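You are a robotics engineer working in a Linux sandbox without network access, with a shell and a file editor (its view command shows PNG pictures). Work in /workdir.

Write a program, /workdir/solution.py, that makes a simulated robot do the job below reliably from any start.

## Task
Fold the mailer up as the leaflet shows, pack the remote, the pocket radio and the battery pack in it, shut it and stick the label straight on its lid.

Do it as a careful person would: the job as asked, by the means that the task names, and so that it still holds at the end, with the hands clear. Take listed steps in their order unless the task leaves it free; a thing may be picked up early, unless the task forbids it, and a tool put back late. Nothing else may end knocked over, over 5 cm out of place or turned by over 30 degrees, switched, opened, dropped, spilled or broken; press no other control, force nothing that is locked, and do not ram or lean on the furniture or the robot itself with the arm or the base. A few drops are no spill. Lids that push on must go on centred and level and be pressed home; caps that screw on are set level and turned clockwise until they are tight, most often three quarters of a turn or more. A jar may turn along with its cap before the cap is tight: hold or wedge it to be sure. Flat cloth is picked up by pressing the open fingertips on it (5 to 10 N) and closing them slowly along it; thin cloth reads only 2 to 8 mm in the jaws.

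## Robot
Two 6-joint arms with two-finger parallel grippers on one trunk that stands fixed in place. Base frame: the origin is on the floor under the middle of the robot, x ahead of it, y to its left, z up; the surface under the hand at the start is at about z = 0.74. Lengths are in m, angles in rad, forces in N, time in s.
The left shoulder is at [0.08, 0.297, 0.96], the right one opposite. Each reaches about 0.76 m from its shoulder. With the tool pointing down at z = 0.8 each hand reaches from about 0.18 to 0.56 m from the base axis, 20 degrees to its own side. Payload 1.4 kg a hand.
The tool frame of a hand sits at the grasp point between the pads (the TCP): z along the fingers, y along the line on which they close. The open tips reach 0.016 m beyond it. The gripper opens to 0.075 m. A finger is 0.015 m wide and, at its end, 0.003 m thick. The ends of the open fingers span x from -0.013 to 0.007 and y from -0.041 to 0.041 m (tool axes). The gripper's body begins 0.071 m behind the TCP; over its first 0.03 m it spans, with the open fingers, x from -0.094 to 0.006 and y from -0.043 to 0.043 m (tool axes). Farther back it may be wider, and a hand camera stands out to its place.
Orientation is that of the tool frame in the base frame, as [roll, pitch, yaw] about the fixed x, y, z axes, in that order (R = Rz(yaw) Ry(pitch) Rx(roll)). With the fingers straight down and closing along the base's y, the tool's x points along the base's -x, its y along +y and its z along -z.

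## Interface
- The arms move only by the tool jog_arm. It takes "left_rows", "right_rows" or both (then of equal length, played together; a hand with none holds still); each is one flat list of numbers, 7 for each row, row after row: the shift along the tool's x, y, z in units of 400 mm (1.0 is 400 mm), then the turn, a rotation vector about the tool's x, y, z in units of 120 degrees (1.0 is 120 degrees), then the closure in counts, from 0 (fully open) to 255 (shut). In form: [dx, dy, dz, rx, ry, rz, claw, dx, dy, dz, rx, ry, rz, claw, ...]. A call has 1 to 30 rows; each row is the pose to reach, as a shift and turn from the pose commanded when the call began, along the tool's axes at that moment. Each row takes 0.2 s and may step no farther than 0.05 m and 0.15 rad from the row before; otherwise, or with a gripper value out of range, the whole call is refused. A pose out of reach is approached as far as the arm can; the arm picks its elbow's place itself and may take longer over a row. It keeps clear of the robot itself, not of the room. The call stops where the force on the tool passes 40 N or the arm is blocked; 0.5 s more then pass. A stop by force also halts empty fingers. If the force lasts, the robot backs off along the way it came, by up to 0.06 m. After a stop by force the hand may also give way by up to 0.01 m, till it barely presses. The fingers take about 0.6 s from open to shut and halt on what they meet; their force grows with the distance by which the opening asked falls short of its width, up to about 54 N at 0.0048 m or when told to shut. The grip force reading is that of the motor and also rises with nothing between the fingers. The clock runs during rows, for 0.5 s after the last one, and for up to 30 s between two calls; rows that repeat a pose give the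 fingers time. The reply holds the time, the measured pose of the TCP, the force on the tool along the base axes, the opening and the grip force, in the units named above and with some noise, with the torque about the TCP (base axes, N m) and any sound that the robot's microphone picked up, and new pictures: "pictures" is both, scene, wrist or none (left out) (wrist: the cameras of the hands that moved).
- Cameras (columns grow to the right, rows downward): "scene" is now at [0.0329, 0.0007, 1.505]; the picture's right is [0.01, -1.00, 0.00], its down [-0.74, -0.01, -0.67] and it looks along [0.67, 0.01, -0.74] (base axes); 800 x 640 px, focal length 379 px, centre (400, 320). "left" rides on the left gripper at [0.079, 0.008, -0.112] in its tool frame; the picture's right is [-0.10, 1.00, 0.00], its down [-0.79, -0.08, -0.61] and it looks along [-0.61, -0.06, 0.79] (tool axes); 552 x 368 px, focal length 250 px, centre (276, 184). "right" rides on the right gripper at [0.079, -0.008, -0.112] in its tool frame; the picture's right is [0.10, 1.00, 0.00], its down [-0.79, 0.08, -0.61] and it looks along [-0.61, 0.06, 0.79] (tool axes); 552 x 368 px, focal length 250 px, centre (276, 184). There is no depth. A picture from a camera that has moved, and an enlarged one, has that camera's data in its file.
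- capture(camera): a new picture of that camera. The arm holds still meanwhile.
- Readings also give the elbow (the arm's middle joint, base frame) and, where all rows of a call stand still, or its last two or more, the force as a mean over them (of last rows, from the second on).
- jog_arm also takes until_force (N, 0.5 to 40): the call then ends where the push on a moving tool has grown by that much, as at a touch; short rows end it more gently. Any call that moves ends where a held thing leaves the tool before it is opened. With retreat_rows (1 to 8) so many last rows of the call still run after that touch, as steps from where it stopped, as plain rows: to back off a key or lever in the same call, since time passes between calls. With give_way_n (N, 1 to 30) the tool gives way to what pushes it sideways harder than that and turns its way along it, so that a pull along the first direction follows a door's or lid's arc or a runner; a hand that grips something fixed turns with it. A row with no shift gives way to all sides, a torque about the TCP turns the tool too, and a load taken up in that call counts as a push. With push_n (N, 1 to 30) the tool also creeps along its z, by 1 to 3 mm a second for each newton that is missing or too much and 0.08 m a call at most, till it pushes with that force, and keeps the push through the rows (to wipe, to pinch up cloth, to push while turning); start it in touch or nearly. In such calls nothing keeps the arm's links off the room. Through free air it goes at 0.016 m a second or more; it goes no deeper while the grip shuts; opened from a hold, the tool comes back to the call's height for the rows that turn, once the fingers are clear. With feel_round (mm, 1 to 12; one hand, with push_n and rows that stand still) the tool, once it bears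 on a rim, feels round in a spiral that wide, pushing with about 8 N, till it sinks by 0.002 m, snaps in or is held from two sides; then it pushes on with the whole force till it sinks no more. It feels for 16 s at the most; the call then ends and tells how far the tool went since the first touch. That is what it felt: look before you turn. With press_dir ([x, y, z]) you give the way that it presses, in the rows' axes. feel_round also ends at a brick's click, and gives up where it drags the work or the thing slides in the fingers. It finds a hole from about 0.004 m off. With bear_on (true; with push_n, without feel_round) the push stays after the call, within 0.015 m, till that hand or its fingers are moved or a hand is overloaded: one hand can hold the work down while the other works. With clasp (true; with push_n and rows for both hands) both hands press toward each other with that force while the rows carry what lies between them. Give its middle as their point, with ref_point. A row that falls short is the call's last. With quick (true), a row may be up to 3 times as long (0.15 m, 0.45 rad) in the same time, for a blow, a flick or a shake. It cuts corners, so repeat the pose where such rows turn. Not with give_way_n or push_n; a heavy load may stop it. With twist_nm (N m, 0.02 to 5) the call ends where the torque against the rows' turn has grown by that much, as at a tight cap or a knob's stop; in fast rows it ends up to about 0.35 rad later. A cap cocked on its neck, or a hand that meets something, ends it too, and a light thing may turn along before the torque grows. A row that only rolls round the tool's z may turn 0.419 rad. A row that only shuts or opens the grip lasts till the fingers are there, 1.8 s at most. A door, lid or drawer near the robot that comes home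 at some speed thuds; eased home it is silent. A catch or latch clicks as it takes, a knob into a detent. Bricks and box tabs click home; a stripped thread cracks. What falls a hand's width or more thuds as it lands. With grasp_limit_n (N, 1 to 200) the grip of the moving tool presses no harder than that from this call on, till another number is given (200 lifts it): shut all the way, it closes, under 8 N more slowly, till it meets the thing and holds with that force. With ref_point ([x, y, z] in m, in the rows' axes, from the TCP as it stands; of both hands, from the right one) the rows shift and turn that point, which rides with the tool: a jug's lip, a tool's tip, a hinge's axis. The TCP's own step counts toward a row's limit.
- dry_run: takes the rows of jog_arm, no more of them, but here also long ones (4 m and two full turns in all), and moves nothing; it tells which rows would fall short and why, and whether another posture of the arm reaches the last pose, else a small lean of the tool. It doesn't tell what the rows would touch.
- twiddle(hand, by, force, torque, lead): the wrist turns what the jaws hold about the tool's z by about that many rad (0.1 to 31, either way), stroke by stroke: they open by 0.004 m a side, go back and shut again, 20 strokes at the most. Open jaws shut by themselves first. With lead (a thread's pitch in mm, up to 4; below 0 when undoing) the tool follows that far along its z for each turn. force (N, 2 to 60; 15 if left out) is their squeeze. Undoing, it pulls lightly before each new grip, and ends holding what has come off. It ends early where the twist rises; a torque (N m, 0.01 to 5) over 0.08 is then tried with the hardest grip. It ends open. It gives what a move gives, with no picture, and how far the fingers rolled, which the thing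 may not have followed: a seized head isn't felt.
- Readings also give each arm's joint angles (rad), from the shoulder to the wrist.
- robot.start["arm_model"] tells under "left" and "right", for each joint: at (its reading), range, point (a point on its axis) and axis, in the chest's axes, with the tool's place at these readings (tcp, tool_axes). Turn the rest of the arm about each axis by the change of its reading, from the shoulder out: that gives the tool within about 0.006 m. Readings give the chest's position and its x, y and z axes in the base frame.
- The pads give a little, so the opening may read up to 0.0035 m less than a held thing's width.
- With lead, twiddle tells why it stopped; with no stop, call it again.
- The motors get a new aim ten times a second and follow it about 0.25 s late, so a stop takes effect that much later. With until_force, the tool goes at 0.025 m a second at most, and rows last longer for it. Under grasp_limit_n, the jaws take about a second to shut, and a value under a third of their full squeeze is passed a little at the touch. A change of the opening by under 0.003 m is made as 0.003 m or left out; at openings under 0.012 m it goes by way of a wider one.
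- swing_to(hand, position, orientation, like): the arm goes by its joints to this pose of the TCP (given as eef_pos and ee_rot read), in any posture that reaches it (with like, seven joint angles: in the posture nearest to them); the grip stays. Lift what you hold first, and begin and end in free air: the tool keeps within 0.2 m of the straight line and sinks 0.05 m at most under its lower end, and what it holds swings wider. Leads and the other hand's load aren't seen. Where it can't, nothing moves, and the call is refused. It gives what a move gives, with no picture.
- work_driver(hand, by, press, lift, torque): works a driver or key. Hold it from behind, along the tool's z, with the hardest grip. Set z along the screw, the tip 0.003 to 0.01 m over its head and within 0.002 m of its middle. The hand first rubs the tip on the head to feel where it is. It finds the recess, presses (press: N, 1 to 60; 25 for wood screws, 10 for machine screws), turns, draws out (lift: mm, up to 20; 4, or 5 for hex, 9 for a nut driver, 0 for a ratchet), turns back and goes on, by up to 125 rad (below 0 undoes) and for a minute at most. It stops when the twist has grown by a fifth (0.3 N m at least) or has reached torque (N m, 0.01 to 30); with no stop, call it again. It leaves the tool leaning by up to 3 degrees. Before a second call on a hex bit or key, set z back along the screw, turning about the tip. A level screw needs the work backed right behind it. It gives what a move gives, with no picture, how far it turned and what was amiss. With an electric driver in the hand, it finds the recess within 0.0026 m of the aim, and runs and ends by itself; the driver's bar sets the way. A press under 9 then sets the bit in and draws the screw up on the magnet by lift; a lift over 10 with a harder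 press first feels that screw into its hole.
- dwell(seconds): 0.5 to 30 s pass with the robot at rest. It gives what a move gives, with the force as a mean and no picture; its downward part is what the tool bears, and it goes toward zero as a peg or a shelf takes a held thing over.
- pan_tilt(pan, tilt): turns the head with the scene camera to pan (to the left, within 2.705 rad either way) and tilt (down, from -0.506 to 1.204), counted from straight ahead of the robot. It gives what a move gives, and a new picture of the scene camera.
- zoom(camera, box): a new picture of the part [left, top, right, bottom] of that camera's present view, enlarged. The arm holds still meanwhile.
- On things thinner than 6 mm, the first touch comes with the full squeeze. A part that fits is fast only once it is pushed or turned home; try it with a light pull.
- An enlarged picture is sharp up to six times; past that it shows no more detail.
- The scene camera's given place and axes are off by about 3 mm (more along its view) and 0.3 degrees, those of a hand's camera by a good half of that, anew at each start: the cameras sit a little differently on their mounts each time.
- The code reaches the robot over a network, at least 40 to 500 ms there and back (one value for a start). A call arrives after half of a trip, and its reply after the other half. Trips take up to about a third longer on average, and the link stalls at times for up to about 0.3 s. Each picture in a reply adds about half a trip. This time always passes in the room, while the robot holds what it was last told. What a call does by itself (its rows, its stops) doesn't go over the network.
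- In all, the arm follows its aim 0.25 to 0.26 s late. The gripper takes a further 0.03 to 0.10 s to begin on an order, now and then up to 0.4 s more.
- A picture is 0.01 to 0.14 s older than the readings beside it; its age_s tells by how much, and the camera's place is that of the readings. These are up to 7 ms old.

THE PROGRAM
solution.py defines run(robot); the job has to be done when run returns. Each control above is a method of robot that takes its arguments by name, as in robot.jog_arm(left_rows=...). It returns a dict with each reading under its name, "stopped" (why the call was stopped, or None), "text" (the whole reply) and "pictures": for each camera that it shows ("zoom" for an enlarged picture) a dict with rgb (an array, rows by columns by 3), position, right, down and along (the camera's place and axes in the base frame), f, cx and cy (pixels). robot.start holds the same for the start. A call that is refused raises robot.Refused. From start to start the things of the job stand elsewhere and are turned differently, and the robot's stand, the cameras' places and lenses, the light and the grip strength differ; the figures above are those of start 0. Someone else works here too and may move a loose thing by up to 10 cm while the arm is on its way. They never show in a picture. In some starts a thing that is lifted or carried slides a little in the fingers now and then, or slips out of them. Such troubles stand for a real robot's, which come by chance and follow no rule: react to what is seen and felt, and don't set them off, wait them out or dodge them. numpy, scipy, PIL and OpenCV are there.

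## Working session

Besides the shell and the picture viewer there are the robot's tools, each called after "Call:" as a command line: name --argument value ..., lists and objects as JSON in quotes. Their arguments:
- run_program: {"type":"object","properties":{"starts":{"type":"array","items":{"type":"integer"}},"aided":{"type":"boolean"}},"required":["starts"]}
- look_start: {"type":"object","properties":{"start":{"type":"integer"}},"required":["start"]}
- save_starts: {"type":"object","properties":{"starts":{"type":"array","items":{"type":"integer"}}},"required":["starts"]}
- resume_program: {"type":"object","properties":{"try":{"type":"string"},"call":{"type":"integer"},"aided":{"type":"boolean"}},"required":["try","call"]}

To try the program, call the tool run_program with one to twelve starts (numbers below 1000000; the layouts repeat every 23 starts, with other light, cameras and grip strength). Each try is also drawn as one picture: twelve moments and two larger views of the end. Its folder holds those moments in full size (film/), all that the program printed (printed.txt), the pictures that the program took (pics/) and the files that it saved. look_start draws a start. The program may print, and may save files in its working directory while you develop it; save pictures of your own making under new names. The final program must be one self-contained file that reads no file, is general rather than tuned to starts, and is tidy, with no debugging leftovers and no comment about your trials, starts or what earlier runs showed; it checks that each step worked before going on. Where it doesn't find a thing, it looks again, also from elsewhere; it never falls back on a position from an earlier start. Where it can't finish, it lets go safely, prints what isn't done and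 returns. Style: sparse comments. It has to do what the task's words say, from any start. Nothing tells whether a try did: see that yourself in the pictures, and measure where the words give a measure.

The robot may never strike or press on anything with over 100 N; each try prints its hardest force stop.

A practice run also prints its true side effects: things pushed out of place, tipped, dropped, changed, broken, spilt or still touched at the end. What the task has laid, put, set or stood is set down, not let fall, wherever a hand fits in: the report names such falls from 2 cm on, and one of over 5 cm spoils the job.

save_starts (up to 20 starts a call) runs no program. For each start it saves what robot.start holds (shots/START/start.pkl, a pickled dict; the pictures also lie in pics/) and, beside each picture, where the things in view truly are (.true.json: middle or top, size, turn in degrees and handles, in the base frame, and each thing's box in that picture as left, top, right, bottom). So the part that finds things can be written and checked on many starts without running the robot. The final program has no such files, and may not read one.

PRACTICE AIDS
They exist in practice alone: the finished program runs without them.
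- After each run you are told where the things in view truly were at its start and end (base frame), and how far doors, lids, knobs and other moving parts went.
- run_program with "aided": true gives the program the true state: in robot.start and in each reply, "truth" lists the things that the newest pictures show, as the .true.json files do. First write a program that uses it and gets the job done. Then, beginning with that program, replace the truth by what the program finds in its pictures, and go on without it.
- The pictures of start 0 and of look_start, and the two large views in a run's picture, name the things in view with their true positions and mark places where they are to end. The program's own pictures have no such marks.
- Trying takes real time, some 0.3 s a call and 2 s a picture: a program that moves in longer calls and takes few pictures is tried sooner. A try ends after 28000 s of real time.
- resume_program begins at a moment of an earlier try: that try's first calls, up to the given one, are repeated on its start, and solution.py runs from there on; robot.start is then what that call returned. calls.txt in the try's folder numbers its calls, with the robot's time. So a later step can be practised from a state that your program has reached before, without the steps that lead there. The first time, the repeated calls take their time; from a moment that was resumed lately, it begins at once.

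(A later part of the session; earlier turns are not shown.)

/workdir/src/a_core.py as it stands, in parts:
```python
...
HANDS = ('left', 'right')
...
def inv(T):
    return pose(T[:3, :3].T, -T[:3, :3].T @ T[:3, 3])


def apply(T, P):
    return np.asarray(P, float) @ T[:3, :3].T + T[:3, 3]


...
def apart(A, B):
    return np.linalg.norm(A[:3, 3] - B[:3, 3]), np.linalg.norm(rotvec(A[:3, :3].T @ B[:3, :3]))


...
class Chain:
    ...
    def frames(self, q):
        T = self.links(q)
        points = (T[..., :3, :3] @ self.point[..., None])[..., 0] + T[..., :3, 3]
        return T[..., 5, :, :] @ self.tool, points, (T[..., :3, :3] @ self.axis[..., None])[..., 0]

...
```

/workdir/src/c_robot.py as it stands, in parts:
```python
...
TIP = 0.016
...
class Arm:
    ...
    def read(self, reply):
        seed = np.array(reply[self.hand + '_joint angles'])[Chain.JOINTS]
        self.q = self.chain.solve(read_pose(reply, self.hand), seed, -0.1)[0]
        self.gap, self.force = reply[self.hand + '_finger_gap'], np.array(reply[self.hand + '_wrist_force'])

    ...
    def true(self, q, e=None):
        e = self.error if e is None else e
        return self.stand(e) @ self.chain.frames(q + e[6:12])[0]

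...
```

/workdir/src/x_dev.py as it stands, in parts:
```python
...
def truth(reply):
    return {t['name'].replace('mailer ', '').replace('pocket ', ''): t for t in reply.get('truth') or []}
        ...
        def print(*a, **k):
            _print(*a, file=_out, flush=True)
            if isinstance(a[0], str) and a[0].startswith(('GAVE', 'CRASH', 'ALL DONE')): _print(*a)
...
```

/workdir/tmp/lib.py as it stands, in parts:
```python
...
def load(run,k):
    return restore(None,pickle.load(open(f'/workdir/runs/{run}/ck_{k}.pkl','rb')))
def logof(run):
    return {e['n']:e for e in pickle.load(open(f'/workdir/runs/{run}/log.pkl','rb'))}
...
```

```bash
cd /workdir; for s in 0 2 3 5 6 7 8 9 10 11; do echo "#### $s"; awk '/== STEP 3/{p=1} /== STEP 4/{p=0} p' runs/052_start$s/log.txt | cut -c1-170 | head -24; done; cat tmp/lib.py
```

```text
#### 0
== STEP 3 crease the back wall
  choose the lid l [20.0, 0.4] room 6 slack 0.43
89 seesaw r [30 -113 2] aim [35 -115 -8] F [0 -1 6] (403 30 -86 t9) front=8
91 under l [-100 216 45] aim [-103 218 46] F [-0 2 -2] (403 30 -86 t6) front=13
  choose a place to hold the mailer r [0.0, 25.0, 140.0, 45.0, -60.0] room 16 slack 0.96
  ! 93 jog_arm ['stopped in row 10 (right hand): the arm was blocked; the commanded pose is now the measured one']
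crease the back wall: a hand met something
102 LOOK15 try 0 share 0.90  at [396 35 -82] moved [-8 3 4] err [1 3 -0] back:-0/nan | 
slide {'left': array([-0.14 , -0.06 ,  0.003]), 'right': array([ 0.2  , -0.02 ,  0.003])} 3 [0.39 0.03] -90.00000000000001
105 down l [-141 -66 2] aim [-143 -65 -4] F [-1 -1 5] (395 32 -82) 
105 down r [208 -29 2] aim [202 -24 -9] F [0 0 8] (395 32 -82) 
106 slid lag [-0.7766 -2.4773  1.4019] l [-147 -40 2] aim [-146 -30 -3] F [-2 -7 6] (394 29 -89) 
106 slid lag [2.506  6.7674 0.313 ] r [205 -63 3] aim [201 -81 -9] F [0 3 4] (394 29 -89) 
108 LOOK16 try 0 share 0.91  at [395 31 -89] moved [4 1 0] err [1 2 0]  | 
  choose the lid l [20.0, 0.4] room 6 slack 0.42
111 seesaw r [40 -118 2] aim [35 -115 -7] F [0 -1 9] (393 29 -89 t8) front=8
113 under l [-100 214 43] aim [-103 218 46] F [-1 4 -2] (394 29 -89 t5) front=13
  choose a place to hold the mailer r [0.0, 25.0, 140.0, 45.0, -60.0] room 16 slack 0.97
115 hold r [10 21 1] aim [63 -46 -78] F [3 -4 23] (397 31 -89) wingL=9 back=6 lid=3
116 lifted l [-99 28 174] aim [-95 18 175] F [0 1 -2] (397 31 -89) back=94 wingL=16 lid=7
120 LOOK17 try 0 share 0.89  at [398 34 -89] moved [3 2 -0] err [-0 3 -0] back:45/45 | wingL=10 back=45 lid=1
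CHECKPOINT 4 call 120 clock 256.5 real 727
#### 2
== STEP 3 crease the back wall
  choose the lid l [20.0, 0.4] room 6 slack 0.34
98 seesaw r [33 -113 2] aim [34 -114 -7] F [3 -4 6] (410 1 -91 t2) front=2
100 under l [-101 216 45] aim [-103 218 49] F [-0 4 -2] (410 1 -91) front=11
  choose a place to hold the mailer r [0.0, 25.0, 140.0, 45.0, -60.0] room 16 slack 0.94
102 hold r [6 23 2] aim [58 -46 -75] F [3 -4 19] (411 2 -91) 
103 lifted l [-95 16 173] aim [-94 18 175] F [-1 6 -1] (411 2 -91) 
107 LOOK18 try 0 share 0.88  at [409 -2 -91] moved [1 1 -0] err [-2 -4 0] back:0/0 | 
crease the back wall: 30 degrees short
  choose the lid l [25.0, 0.4] room 4 slack 0.49
110 seesaw r [31 -112 2] aim [34 -114 -7] F [3 -4 5] (411 2 -91 t2) front=2
112 under l [-101 215 42] aim [-103 220 46] F [0 2 -1] (411 2 -91) front=10
  choose a place to hold the mailer r [0.0, 25.0, 140.0, 45.0, -60.0] room 16 slack 0.94
114 hold r [4 23 2] aim [58 -46 -75] F [4 -5 19] (411 2 -91) 
115 lifted l [-92 17 171] aim [-92 19 174] F [-0 4 -1] (411 2 -91) 
119 LOOK19 try 0 share 0.90  at [409 -2 -91] moved [0 0 0] err [-2 -4 0] back:-0/0 | 
crease the back wall: 30 degrees short
  choose the lid l [25.0, 0.4] room 4 slack 0.49
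122 seesaw r [32 -111 2] aim [34 -114 -7] F [2 -1 6] (411 2 -91 t1) front=2
124 under l [-101 218 45] aim [-103 220 46] F [-0 4 -0] (411 2 -91) front=9
  choose a place to hold the mailer r [0.0, 25.0, 140.0, 45.0, -60.0] room 16 slack 0.94
126 hold r [5 24 2] aim [58 -46 -76] F [3 -4 19] (411 2 -91) 
127 lifted l [-92 18 173] aim [-92 19 174] F [0 5 -0] (411 2 -91) 
131 LOOK20 try 0 share 0.88  at [410 -2 -91] moved [0 0 0] err [-1 -4 0] back:0/0 | 
#### 3
== STEP 3 crease the back wall
  choose the lid l [20.0, 0.4] room 6 slack 0.37
83 seesaw r [30 -114 3] aim [33 -116 -6] F [-3 1 7] (403 -5 -90 t12) front=12
85 under l [-98 216 48] aim [-103 217 52] F [-0 1 -1] (404 -6 -90 t6) wingL=3 front=18
  choose a place to hold the mailer r [0.0, 25.0, 140.0, 45.0, -60.0] room 16 slack 0.86
87 hold r [-0 21 2] aim [59 -51 -75] F [1 -3 19] (405 -5 -91) wingL=10 back=7 lid=3
88 lifted l [-98 27 174] aim [-94 18 175] F [0 2 -1] (405 -5 -91) back=93 wingL=16 lid=8
92 LOOK15 try 0 share 0.90  at [404 -5 -91] moved [0 -0 -0] err [-1 0 -1] back:45/44 | back=44 wingL=10 lid=1
CHECKPOINT 4 call 92 clock 190.6 real 534
#### 5
== STEP 3 crease the back wall
  choose the lid l [20.0, 0.4] room 6 slack 0.48
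79 seesaw r [30 -116 2] aim [33 -118 -5] F [-1 -0 6] (391 -10 -86 t11) front=11
81 under l [-100 215 53] aim [-103 217 52] F [-0 -1 1] (392 -11 -86 t7) front=18
  choose a place to hold the mailer r [0.0, 25.0, 140.0, 45.0, -60.0] room 16 slack 0.78
83 hold r [0 18 1] aim [55 -56 -73] F [1 -3 18] (393 -10 -87) wingL=11 back=9 lid=4
84 lifted l [-98 26 172] aim [-95 17 174] F [0 6 -1] (393 -10 -87) back=94 wingL=16 lid=7
88 LOOK14 try 0 share 0.90  at [397 -9 -86] moved [1 1 -0] err [4 1 -0] back:46/45 | back=45 wingL=10 lid=1
CHECKPOINT 4 call 88 clock 181.8 real 497
#### 6
== STEP 3 crease the back wall
  choose the lid l [25.0, 0.4] room 5 slack 0.50
107 seesaw r [32 -114 3] aim [32 -115 -9] F [-1 3 5] (454 -3 -85 t9) front=8
109 under l [-102 218 51] aim [-103 219 49] F [-0 -3 1] (454 -3 -85 t7) front=15
  choose a place to hold the mailer r [0.0, 18.0, 140.0, 45.0, -60.0] room 16 slack 0.71
111 hold r [6 16 2] aim [48 -60 -83] F [2 -6 20] (456 -3 -86) wingL=11 back=8 lid=3
112 lifted l [-99 26 169] aim [-92 18 173] F [-1 7 -2] (456 -3 -86) wingL=19 back=94 lid=7
116 LOOK17 try 0 share 0.87  at [454 -3 -86] moved [1 0 -0] err [-2 0 0] back:46/45 | wingL=12 back=45 lid=1
CHECKPOINT 4 call 116 clock 245.9 real 695
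#### 7
#### 8
== STEP 3 crease the back wall
  choose the lid l [25.0, 0.4] room 4 slack 0.46
88 seesaw r [31 -113 2] aim [34 -116 -7] F [-2 -0 8] (400 2 -90 t11) front=11
90 under l [-104 216 44] aim [-103 219 49] F [0 1 -0] (401 2 -90 t5) wingL=3 front=17
  choose a place to hold the mailer r [0.0, 25.0, 140.0, 45.0, -60.0] room 16 slack 0.90
  ! 92 jog_arm ['stopped in row 10 (right hand): the arm was blocked; the commanded pose is now the measured one']
crease the back wall: a hand met something
101 LOOK14 try 0 share 0.89  at [398 8 -86] moved [-12 2 4] err [10 4 0] back:-1/nan | 
  choose the lid l [20.0, 0.4] room 6 slack 0.43
104 seesaw r [37 -121 2] aim [34 -117 -6] F [-3 2 6] (387 4 -86 t11) front=11 wingL=0
106 under l [-102 220 47] aim [-103 218 46] F [-0 3 -0] (388 4 -86 t6) wingL=3 front=17
  choose a place to hold the mailer r [0.0, 25.0, 140.0, 45.0, -60.0] room 15 slack 0.87
108 hold r [10 18 1] aim [56 -54 -76] F [4 -5 24] (390 5 -86) wingL=9 back=6 lid=3
109 lifted l [-99 26 174] aim [-95 17 174] F [1 7 -2] (390 5 -86) back=94 wingL=16 lid=8
113 LOOK15 try 0 share 0.87  at [399 10 -86] moved [1 2 -0] err [8 4 0] back:45/44 | wingL=10 back=44 lid=1
CHECKPOINT 4 call 113 clock 228.4 real 661
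#### 9
== STEP 3 crease the back wall
  choose the lid l [30.0, 0.4] room 2 slack 0.23 wingL:2@0/fin9
116 seesaw r [32 -114 2] aim [34 -117 -8] F [-3 2 6] (443 -12 -90 t11) front=11
118 under l [-102 219 55] aim [-104 220 51] F [-1 -2 0] (443 -12 -90 t9) front=17
  choose a place to hold the mailer r [0.0, 25.0, 140.0, 45.0, -60.0] room 16 slack 0.81
120 hold r [3 23 1] aim [57 -55 -82] F [2 -5 19] (444 -13 -90) wingL=13 back=10 lid=4
121 lifted l [-96 31 170] aim [-90 21 172] F [-1 3 -6] (444 -13 -90) back=91 wingL=25 lid=7
125 LOOK20 try 0 share 0.90  at [443 -7 -90] moved [-0 -1 -0] err [-1 6 -0] back:45/43 | back=43 wingL=14 lid=1
CHECKPOINT 4 call 125 clock 240.3 real 714
#### 10
== STEP 3 crease the back wall
  choose the lid l [25.0, 0.4] room 4 slack 0.45
84 seesaw r [31 -111 3] aim [34 -115 -6] F [-2 1 10] (400 1 -90 t11) front=11
86 under l [-101 214 49] aim [-103 219 51] F [-0 2 -2] (401 1 -90 t7) front=17
  choose a place to hold the mailer r [0.0, 25.0, 140.0, 45.0, -60.0] room 16 slack 0.85
88 hold r [3 23 1] aim [59 -48 -73] F [4 -5 22] (401 1 -90) wingL=11 back=8 lid=3
89 lifted l [-97 27 172] aim [-92 19 174] F [-2 8 -2] (402 1 -90) back=94 wingL=20 lid=7
93 LOOK17 try 0 share 0.90  at [397 -3 -90] moved [0 0 -0] err [-5 -5 -0] back:46/45 | back=45 wingL=12 lid=1
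CHECKPOINT 4 call 93 clock 218.4 real 617
#### 11
== STEP 3 crease the back wall
slide {'left': array([-0.14 , -0.06 ,  0.003]), 'right': array([ 0.2  , -0.02 ,  0.003])} 4 [0.424 0.   ] -90.00000000000001
105 down l [-140 -65 2] aim [-144 -66 -9] F [0 -0 7] (475 0 -82) 
105 down r [201 -22 3] aim [201 -26 -14] F [-0 -3 7] (475 0 -82) 
106 slid lag [-1.0173  3.0351  0.1298] l [-150 -94 3] aim [-164 -116 -8] F [1 5 7] (435 -2 -88) front=16
106 slid lag [-6.3086 -3.1431  0.1811] r [188 -95 3] aim [190 -124 -10] F [-0 5 6] (435 -2 -88) 
108 LOOK14 try 0 share 0.91  at [433 1 -88] moved [4 1 1] err [-2 3 0]  | 
  choose the lid l [20.0, 0.4] room 6 slack 0.34
111 seesaw r [31 -111 3] aim [33 -117 -8] F [-2 -0 10] (434 -2 -88 t10) front=10
113 under l [-101 215 39] aim [-103 218 46] F [1 5 -2] (434 -2 -88 t4) wingL=3 front=16
  choose a place to hold the mailer r [0.0, 25.0, 140.0, 45.0, -60.0] room 15 slack 0.81
  ! 115 jog_arm ['stopped in row 10 (right hand): the arm was blocked; the commanded pose is now the measured one']
crease the back wall: a hand met something
124 LOOK15 try 0 share 0.90  at [423 1 -84] moved [-10 0 4] err [-1 2 -0] back:-0/nan | 
  choose the lid l [20.0, 0.4] room 6 slack 0.47
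127 seesaw r [34 -122 3] aim [33 -117 -7] F [-5 4 6] (423 -2 -84 t10) front=9 wingL=0
129 under l [-102 217 48] aim [-103 218 46] F [-1 1 -0] (424 -2 -84 t6) front=16
  choose a place to hold the mailer r [0.0, 25.0, 140.0, 45.0, -60.0] room 13 slack 0.76
131 hold r [6 16 1] aim [51 -57 -79] F [2 -3 21] (425 -1 -84) wingL=9 back=6 lid=3
132 lifted l [-99 26 172] aim [-95 16 174] F [1 8 -2] (426 -1 -84) back=94 wingL=16 lid=7
136 LOOK16 try 0 share 0.90  at [424 3 -84] moved [2 2 0] err [-2 3 -0] back:46/45 | wingL=10 back=45 lid=1
CHECKPOINT 4 call 136 clock 281.4 real 783
import glob,pickle,sys,time
exec(''.join(open(f).read() for f in sorted(glob.glob('/workdir/src/[a-w]_*.py'))))
np.set_printoptions(precision=4,suppress=True,linewidth=170)
def mk(cls,d):
    o=cls.__new__(cls); o.__dict__.update(d); return o
def sheet(ims,cols,size,name='/workdir/tmp/v.png'):
    S=[cv2.resize(np.ascontiguousarray(i),size,interpolation=cv2.INTER_AREA) for i in ims]; S=[s if s.ndim==3 else np.dstack([s]*3) for s in S]; S+=[0*S[0]]*(-len(S)%cols)
    cv2.imwrite(name,np.vstack([np.hstack(S[i:i+cols]) for i in range(0,len(S),cols)])[...,::-1])
exec(open('/workdir/src/x_dev.py').read())
def load(run,k):
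    return restore(None,pickle.load(open(f'/workdir/runs/{run}/ck_{k}.pkl','rb')))
def logof(run):
    return {e['n']:e for e in pickle.load(open(f'/workdir/runs/{run}/log.pkl','rb'))}
def bname(i):
    return 'arm%d' % i if i < 10 else 'body%d' % (i - 10) if i < 10 + len(BODY_BALLS) else 'fin%d' % ((i - 10 - len(BODY_BALLS)) % len(FINGER_BALLS))
def pairs(A,B,n=4):
    d=np.linalg.norm(A[:,None,:3]-B[None,:,:3],axis=2)-A[:,None,3]-B[None,:,3]
    return ' '.join('%s-%s:%.0f'%(bname(i),bname(j),d[i,j]*1e3) for i,j in zip(*np.unravel_index(np.argsort(d,axis=None)[:n],d.shape)))
```

```bash
cd /workdir; cat > tmp/a1.py <<'E'
exec(open('/workdir/tmp/lib.py').read())
for run,n,k in (('052_start0',93,3),('052_start0',115,3),('052_start1',119,3),('052_start4',74,3),('052_start8',92,3),('052_start8',108,3),('052_start3',87,3),('052_start6',111,3),('052_start9',120,3)):
    L=logof(run); job=load(run,k); a=job.right
    for m in (n-1,n,n+1):
        e=L[m]; r=e['right']; t=truth(e).get('mailer')
        tip=lambda q:(apply(inv(job.B)@a.true(q),[0,0,TIP])*1e3).round(0)
        print(run,m,e['name'],'clock %.1f'%e['clock'],'tip',tip(r['q']),'aim',tip(r['aim_q']),'dq',(r['aim_q']-r['q']).round(2),'q',r['q'].round(2),'F',r['F'].round(0),t and (t['centre'],t['yaw'],t['tilt']), (e['stopped'] or '')[:50])
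E
python3 tmp/a1.py; grep -h -A1 "under l" runs/051_start*/printed.txt | grep choose
```

```text
052_start0 92 jog_arm clock 190.8 tip [ 0. 22. 29.] aim [ 0. 25. 30.] dq [-0.    0.   -0.01  0.    0.    0.  ] q [ 0.73  0.67  2.06 -0.29  1.41 -1.1 ] F [-0.  0.  2.] ([0.403, 0.029, 0.749], -86.0, 6) 
052_start0 93 jog_arm clock 194.0 tip [-2. 32. 11.] aim [ 60. -51. -80.] dq [-0.    0.1   0.04  0.28 -0.01  0.04] q [ 0.73  0.76  2.08 -0.46  1.43 -1.12] F [-0.  0. -0.] ([0.404, 0.029, 0.746], -86.0, 3) stopped in row 10 (right hand): the arm was blocke
052_start0 94 jog_arm clock 194.9 tip [-1. 31. 10.] aim [-2. 32. 11.] dq [ 0.    0.   -0.   -0.01  0.    0.  ] q [ 0.73  0.76  2.08 -0.45  1.43 -1.12] F [-1.  1. -1.] ([0.404, 0.029, 0.745], -86.0, 2) 
052_start0 114 jog_arm clock 241.0 tip [ 9.  7. 19.] aim [ 1. 15. 30.] dq [ 0.   -0.01  0.01 -0.06 -0.   -0.01] q [ 0.75  0.66  2.08 -0.25  1.47 -1.04] F [0. 2. 4.] ([0.394, 0.029, 0.748], -89.0, 5) 
052_start0 115 jog_arm clock 243.7 tip [10. 11.  1.] aim [ 60. -59. -78.] dq [-0.    0.11  0.04  0.17 -0.04  0.03] q [ 0.76  0.73  2.11 -0.38  1.5  -1.06] F [-4. -4. 23.] ([0.397, 0.031, 0.741], -89.0, 0) 
052_start0 116 jog_arm clock 248.0 tip [11. 11.  1.] aim [ 60. -59. -78.] dq [-0.    0.11  0.04  0.17 -0.04  0.03] q [ 0.76  0.73  2.11 -0.39  1.5  -1.05] F [-4. -3. 22.] ([0.397, 0.031, 0.741], -89.0, 0) 
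052_start1 118 jog_arm clock 247.5 tip [ 1. 23. 27.] aim [ 0. 25. 30.] dq [-0.   -0.   -0.   -0.01 -0.    0.  ] q [ 0.89  0.86  1.64 -0.15  1.57 -0.97] F [1. 1. 2.] ([0.432, 0.123, 0.751], -88.0, 7) 
052_start1 119 jog_arm clock 251.3 tip [-8. 31. 14.] aim [  74.  -50. -102.] dq [-0.01  0.12  0.06  0.27 -0.05  0.05] q [ 0.89  0.92  1.66 -0.3   1.58 -0.98] F [-0. -1.  0.] ([0.431, 0.122, 0.746], -88.0, 3) stopped in row 12 (right hand): the arm was blocke
052_start1 120 jog_arm clock 252.4 tip [-7. 30. 13.] aim [-8. 31. 14.] dq [-0. -0.  0. -0.  0. -0.] q [ 0.89  0.93  1.66 -0.3   1.58 -0.98] F [-1. -0.  1.] ([0.432, 0.122, 0.745], -88.0, 3) 
052_start4 73 jog_arm clock 152.2 tip [ 1. 24. 28.] aim [ 0. 25. 30.] dq [ 0.   -0.   -0.   -0.01  0.01  0.  ] q [ 0.85  0.68  2.02 -0.34  1.5  -1.02] F [-0.  2.  3.] ([0.394, 0.065, 0.75], -88.0, 6) 
052_start4 74 jog_arm clock 155.4 tip [-4. 31. 13.] aim [ 67. -48. -83.] dq [ 0.    0.1   0.05  0.26 -0.04  0.05] q [ 0.85  0.76  2.04 -0.5   1.51 -1.02] F [-1. -0.  1.] ([0.393, 0.064, 0.746], -88.0, 3) stopped in row 10 (right hand): the arm was blocke
052_start4 75 jog_arm clock 156.3 tip [-4. 30. 12.] aim [-4. 31. 13.] dq [-0.   -0.    0.   -0.01  0.    0.  ] q [ 0.85  0.76  2.04 -0.49  1.51 -1.02] F [-1. -0.  1.] ([0.393, 0.063, 0.745], -88.0, 3) 
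052_start8 91 jog_arm clock 176.5 tip [ 1. 26. 29.] aim [ 0. 25. 30.] dq [ 0. -0.  0. -0. -0. -0.] q [ 0.72  0.63  2.15 -0.34  1.49 -1.1 ] F [-1. -0.  3.] ([0.4, 0.001, 0.748], -90.0, 5) 
052_start8 92 jog_arm clock 179.6 tip [-2. 32. 11.] aim [ 60. -51. -78.] dq [ 0.    0.09  0.04  0.29 -0.03  0.05] q [ 0.71  0.72  2.18 -0.53  1.49 -1.11] F [ 0. -1. -1.] ([0.4, 0.001, 0.745], -90.0, 2) stopped in row 10 (right hand): the arm was blocke
052_start8 93 jog_arm clock 180.3 tip [-1. 31.  9.] aim [-2. 32. 11.] dq [ 0.   -0.    0.   -0.01  0.   -0.  ] q [ 0.71  0.72  2.17 -0.51  1.49 -1.11] F [0. 0. 0.] ([0.4, 0.001, 0.745], -90.0, 2) 
052_start8 107 jog_arm clock 213.4 tip [ 6.  7. 22.] aim [-4. 13. 30.] dq [ 0.01  0.    0.01 -0.07  0.01  0.  ] q [ 0.71  0.6   2.18 -0.29  1.43 -1.15] F [-0.  0.  1.] ([0.388, 0.003, 0.749], -86.0, 6) 
052_start8 108 jog_arm clock 216.0 tip [7. 6. 1.] aim [ 58. -62. -76.] dq [ 0.    0.11  0.03  0.17 -0.02  0.04] q [ 0.72  0.68  2.21 -0.42  1.45 -1.15] F [-4. -5. 24.] ([0.39, 0.005, 0.741], -86.0, 0) 
052_start8 109 jog_arm clock 220.2 tip [8. 7. 1.] aim [ 58. -62. -76.] dq [ 0.01  0.11  0.03  0.18 -0.02  0.04] q [ 0.72  0.68  2.22 -0.43  1.45 -1.15] F [-4. -5. 22.] ([0.39, 0.005, 0.741], -86.0, 0) 
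052_start3 86 jog_arm clock 175.2 tip [-0. 25. 30.] aim [ 0. 25. 30.] dq [ 0.  0. -0.  0.  0. -0.] q [ 0.73  0.6   2.2  -0.44  1.5  -1.13] F [-4. -3.  3.] ([0.404, -0.006, 0.749], -90.0, 6) 
052_start3 87 jog_arm clock 177.9 tip [-0. 21.  2.] aim [ 59. -51. -75.] dq [-0.    0.09  0.04  0.22 -0.02  0.03] q [ 0.74  0.69  2.22 -0.56  1.5  -1.11] F [-3. -1. 19.] ([0.405, -0.005, 0.741], -91.0, 0) 
052_start3 88 jog_arm clock 182.3 tip [-0. 21.  2.] aim [ 59. -51. -75.] dq [-0.    0.09  0.04  0.22 -0.02  0.03] q [ 0.74  0.69  2.21 -0.56  1.5  -1.11] F [-2. -2. 18.] ([0.405, -0.005, 0.741], -91.0, 0) 
052_start6 110 jog_arm clock 230.0 tip [ 3. 17. 28.] aim [ 0. 18. 30.] dq [ 0.    0.   -0.01  0.   -0.   -0.  ] q [ 0.59  0.74  1.93 -0.17  1.32 -1.35] F [-6. -3.  2.] ([0.454, -0.004, 0.75], -85.0, 7) 
052_start6 111 jog_arm clock 232.8 tip [ 6. 16.  2.] aim [ 48. -60. -83.] dq [0.   0.1  0.04 0.19 0.   0.03] q [ 0.59  0.81  1.94 -0.26  1.34 -1.36] F [-6. -2. 20.] ([0.456, -0.003, 0.741], -86.0, 0) 
052_start6 112 jog_arm clock 237.2 tip [ 6. 16.  1.] aim [ 48. -60. -83.] dq [-0.    0.1   0.03  0.2  -0.    0.03] q [ 0.59  0.81  1.95 -0.27  1.34 -1.36] F [-7. -4. 21.] ([0.456, -0.003, 0.741], -86.0, 0) 
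052_start9 119 jog_arm clock 225.2 tip [ 1. 25. 29.] aim [ 0. 25. 30.] dq [ 0. -0. -0.  0. -0. -0.] q [ 0.62  0.68  2.05 -0.31  1.38 -1.24] F [-2.  0.  4.] ([0.443, -0.012, 0.752], -90.0, 9) 
052_start9 120 jog_arm clock 227.8 tip [ 3. 23.  1.] aim [ 57. -55. -82.] dq [-0.    0.1   0.04  0.22 -0.01  0.04] q [ 0.62  0.76  2.06 -0.42  1.39 -1.25] F [-4. -2. 19.] ([0.444, -0.013, 0.741], -90.0, 0) 
052_start9 121 jog_arm clock 232.0 tip [ 3. 23.  1.] aim [ 57. -55. -82.] dq [-0.    0.1   0.04  0.22 -0.01  0.04] q [ 0.62  0.76  2.06 -0.42  1.4  -1.25] F [-3. -2. 18.] ([0.444, -0.013, 0.741], -90.0, 0) 
  choose a place to hold the mailer r [0.0, 25.0, 140.0, 45.0, -60.0] room 16 slack 0.97
  choose a place to hold the mailer r [0.0, 25.0, 140.0, 45.0, -60.0] room 12 slack 0.74
  choose a place to hold the mailer r [0.0, 25.0, 140.0, 45.0, -60.0] room 16 slack 0.91
  choose a place to hold the mailer r [0.0, 25.0, 140.0, 45.0, -60.0] room 16 slack 0.79
  choose a place to hold the mailer r [0.0, 18.0, 140.0, 45.0, -60.0] room 16 slack 0.69
  choose a place to hold the mailer r [0.0, 25.0, 140.0, 45.0, -60.0] room 16 slack 0.91
```

```bash
cd /workdir; cat > tmp/a2.py <<'E'
exec(open('/workdir/tmp/lib.py').read())
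import os
ok=[];bad=[]
for d in sorted(glob.glob('/workdir/runs/05[12]_*')):
    run=os.path.basename(d); L=logof(run); job=load(run,1)
    for n,e in L.items():
        for h in HANDS:
            a=getattr(job,h); r=e[h]
            A=r['order']; M=a.chain.frames(r['q'])[0]
            dd,aa=apart(A,M)
            if e['stopped'] and 'blocked' in e['stopped'] and h in e['stopped']: bad.append((run,n,h,round(dd,3),round(aa,2),e['stopped'][:20]))
            elif not e['stopped'] and e['name']=='jog_arm': ok.append((dd,aa,abs(r['aim_q']-r['q']).max(),run,n,h))
print(*bad,sep='\n')
for key in (0,1,2):
    print(key); print(*[(round(o[0],3),round(o[1],2),round(o[2],2),*o[3:]) for o in sorted(ok,key=lambda o:-o[key])[:12]],sep='\n')
E
python3 tmp/a2.py
```

```text
('052_start0', 93, 'right', np.float64(0.135), np.float64(0.43), 'stopped in row 10 (r')
('052_start1', 119, 'right', np.float64(0.162), np.float64(0.46), 'stopped in row 12 (r')
('052_start1', 135, 'right', np.float64(0.153), np.float64(0.43), 'stopped in row 12 (r')
('052_start1', 151, 'right', np.float64(0.152), np.float64(0.43), 'stopped in row 12 (r')
('052_start1', 173, 'right', np.float64(0.151), np.float64(0.43), 'stopped in row 12 (r')
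('052_start1', 189, 'right', np.float64(0.151), np.float64(0.43), 'stopped in row 12 (r')
('052_start11', 115, 'right', np.float64(0.138), np.float64(0.42), 'stopped in row 10 (r')
('052_start4', 74, 'right', np.float64(0.143), np.float64(0.44), 'stopped in row 10 (r')
('052_start4', 90, 'right', np.float64(0.136), np.float64(0.4), 'stopped in row 10 (r')
('052_start4', 118, 'right', np.float64(0.139), np.float64(0.41), 'stopped in row 10 (r')
('052_start4', 134, 'right', np.float64(0.137), np.float64(0.42), 'stopped in row 10 (r')
('052_start4', 150, 'right', np.float64(0.138), np.float64(0.41), 'stopped in row 10 (r')
('052_start8', 92, 'right', np.float64(0.134), np.float64(0.44), 'stopped in row 10 (r')
0
(np.float64(0.409), np.float64(1.06), np.float64(2.22), '052_start8', 210, 'right')
(np.float64(0.223), np.float64(0.7), np.float64(1.7), '051_start6', 160, 'left')
(np.float64(0.221), np.float64(0.71), np.float64(1.7), '051_start6', 161, 'left')
(np.float64(0.127), np.float64(0.42), np.float64(0.16), '051_start8', 183, 'left')
(np.float64(0.126), np.float64(0.38), np.float64(0.22), '052_start9', 123, 'right')
(np.float64(0.126), np.float64(0.38), np.float64(0.22), '052_start9', 120, 'right')
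(np.float64(0.126), np.float64(0.38), np.float64(0.22), '052_start9', 121, 'right')
(np.float64(0.125), np.float64(0.36), np.float64(0.19), '051_start11', 96, 'right')
(np.float64(0.125), np.float64(0.36), np.float64(0.18), '051_start11', 94, 'right')
(np.float64(0.125), np.float64(0.36), np.float64(0.18), '051_start11', 93, 'right')
(np.float64(0.121), np.float64(0.38), np.float64(0.22), '051_start8', 127, 'right')
(np.float64(0.121), np.float64(0.38), np.float64(0.22), '051_start8', 125, 'right')
1
(np.float64(0.409), np.float64(1.06), np.float64(2.22), '052_start8', 210, 'right')
(np.float64(0.221), np.float64(0.71), np.float64(1.7), '051_start6', 161, 'left')
(np.float64(0.223), np.float64(0.7), np.float64(1.7), '051_start6', 160, 'left')
(np.float64(0.127), np.float64(0.42), np.float64(0.16), '051_start8', 183, 'left')
(np.float64(0.126), np.float64(0.38), np.float64(0.22), '052_start9', 123, 'right')
(np.float64(0.126), np.float64(0.38), np.float64(0.22), '052_start9', 121, 'right')
(np.float64(0.126), np.float64(0.38), np.float64(0.22), '052_start9', 120, 'right')
(np.float64(0.119), np.float64(0.38), np.float64(0.23), '052_start5', 86, 'right')
(np.float64(0.119), np.float64(0.38), np.float64(0.23), '052_start5', 84, 'right')
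(np.float64(0.121), np.float64(0.38), np.float64(0.22), '051_start8', 127, 'right')
(np.float64(0.121), np.float64(0.38), np.float64(0.22), '051_start8', 125, 'right')
(np.float64(0.121), np.float64(0.37), np.float64(0.22), '051_start8', 124, 'right')
2
(np.float64(0.409), np.float64(1.06), np.float64(2.22), '052_start8', 210, 'right')
(np.float64(0.223), np.float64(0.7), np.float64(1.7), '051_start6', 160, 'left')
(np.float64(0.221), np.float64(0.71), np.float64(1.7), '051_start6', 161, 'left')
(np.float64(0.056), np.float64(0.08), np.float64(0.26), '051_start6', 162, 'left')
(np.float64(0.061), np.float64(0.25), np.float64(0.25), '052_start8', 153, 'left')
(np.float64(0.06), np.float64(0.25), np.float64(0.24), '052_start8', 154, 'left')
(np.float64(0.065), np.float64(0.22), np.float64(0.24), '052_start8', 152, 'left')
(np.float64(0.057), np.float64(0.24), np.float64(0.24), '052_start0', 160, 'left')
(np.float64(0.058), np.float64(0.22), np.float64(0.23), '052_start0', 159, 'left')
(np.float64(0.057), np.float64(0.24), np.float64(0.23), '052_start8', 156, 'left')
(np.float64(0.057), np.float64(0.24), np.float64(0.23), '052_start8', 155, 'left')
(np.float64(0.072), np.float64(0.21), np.float64(0.23), '052_start10', 116, 'left')
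```

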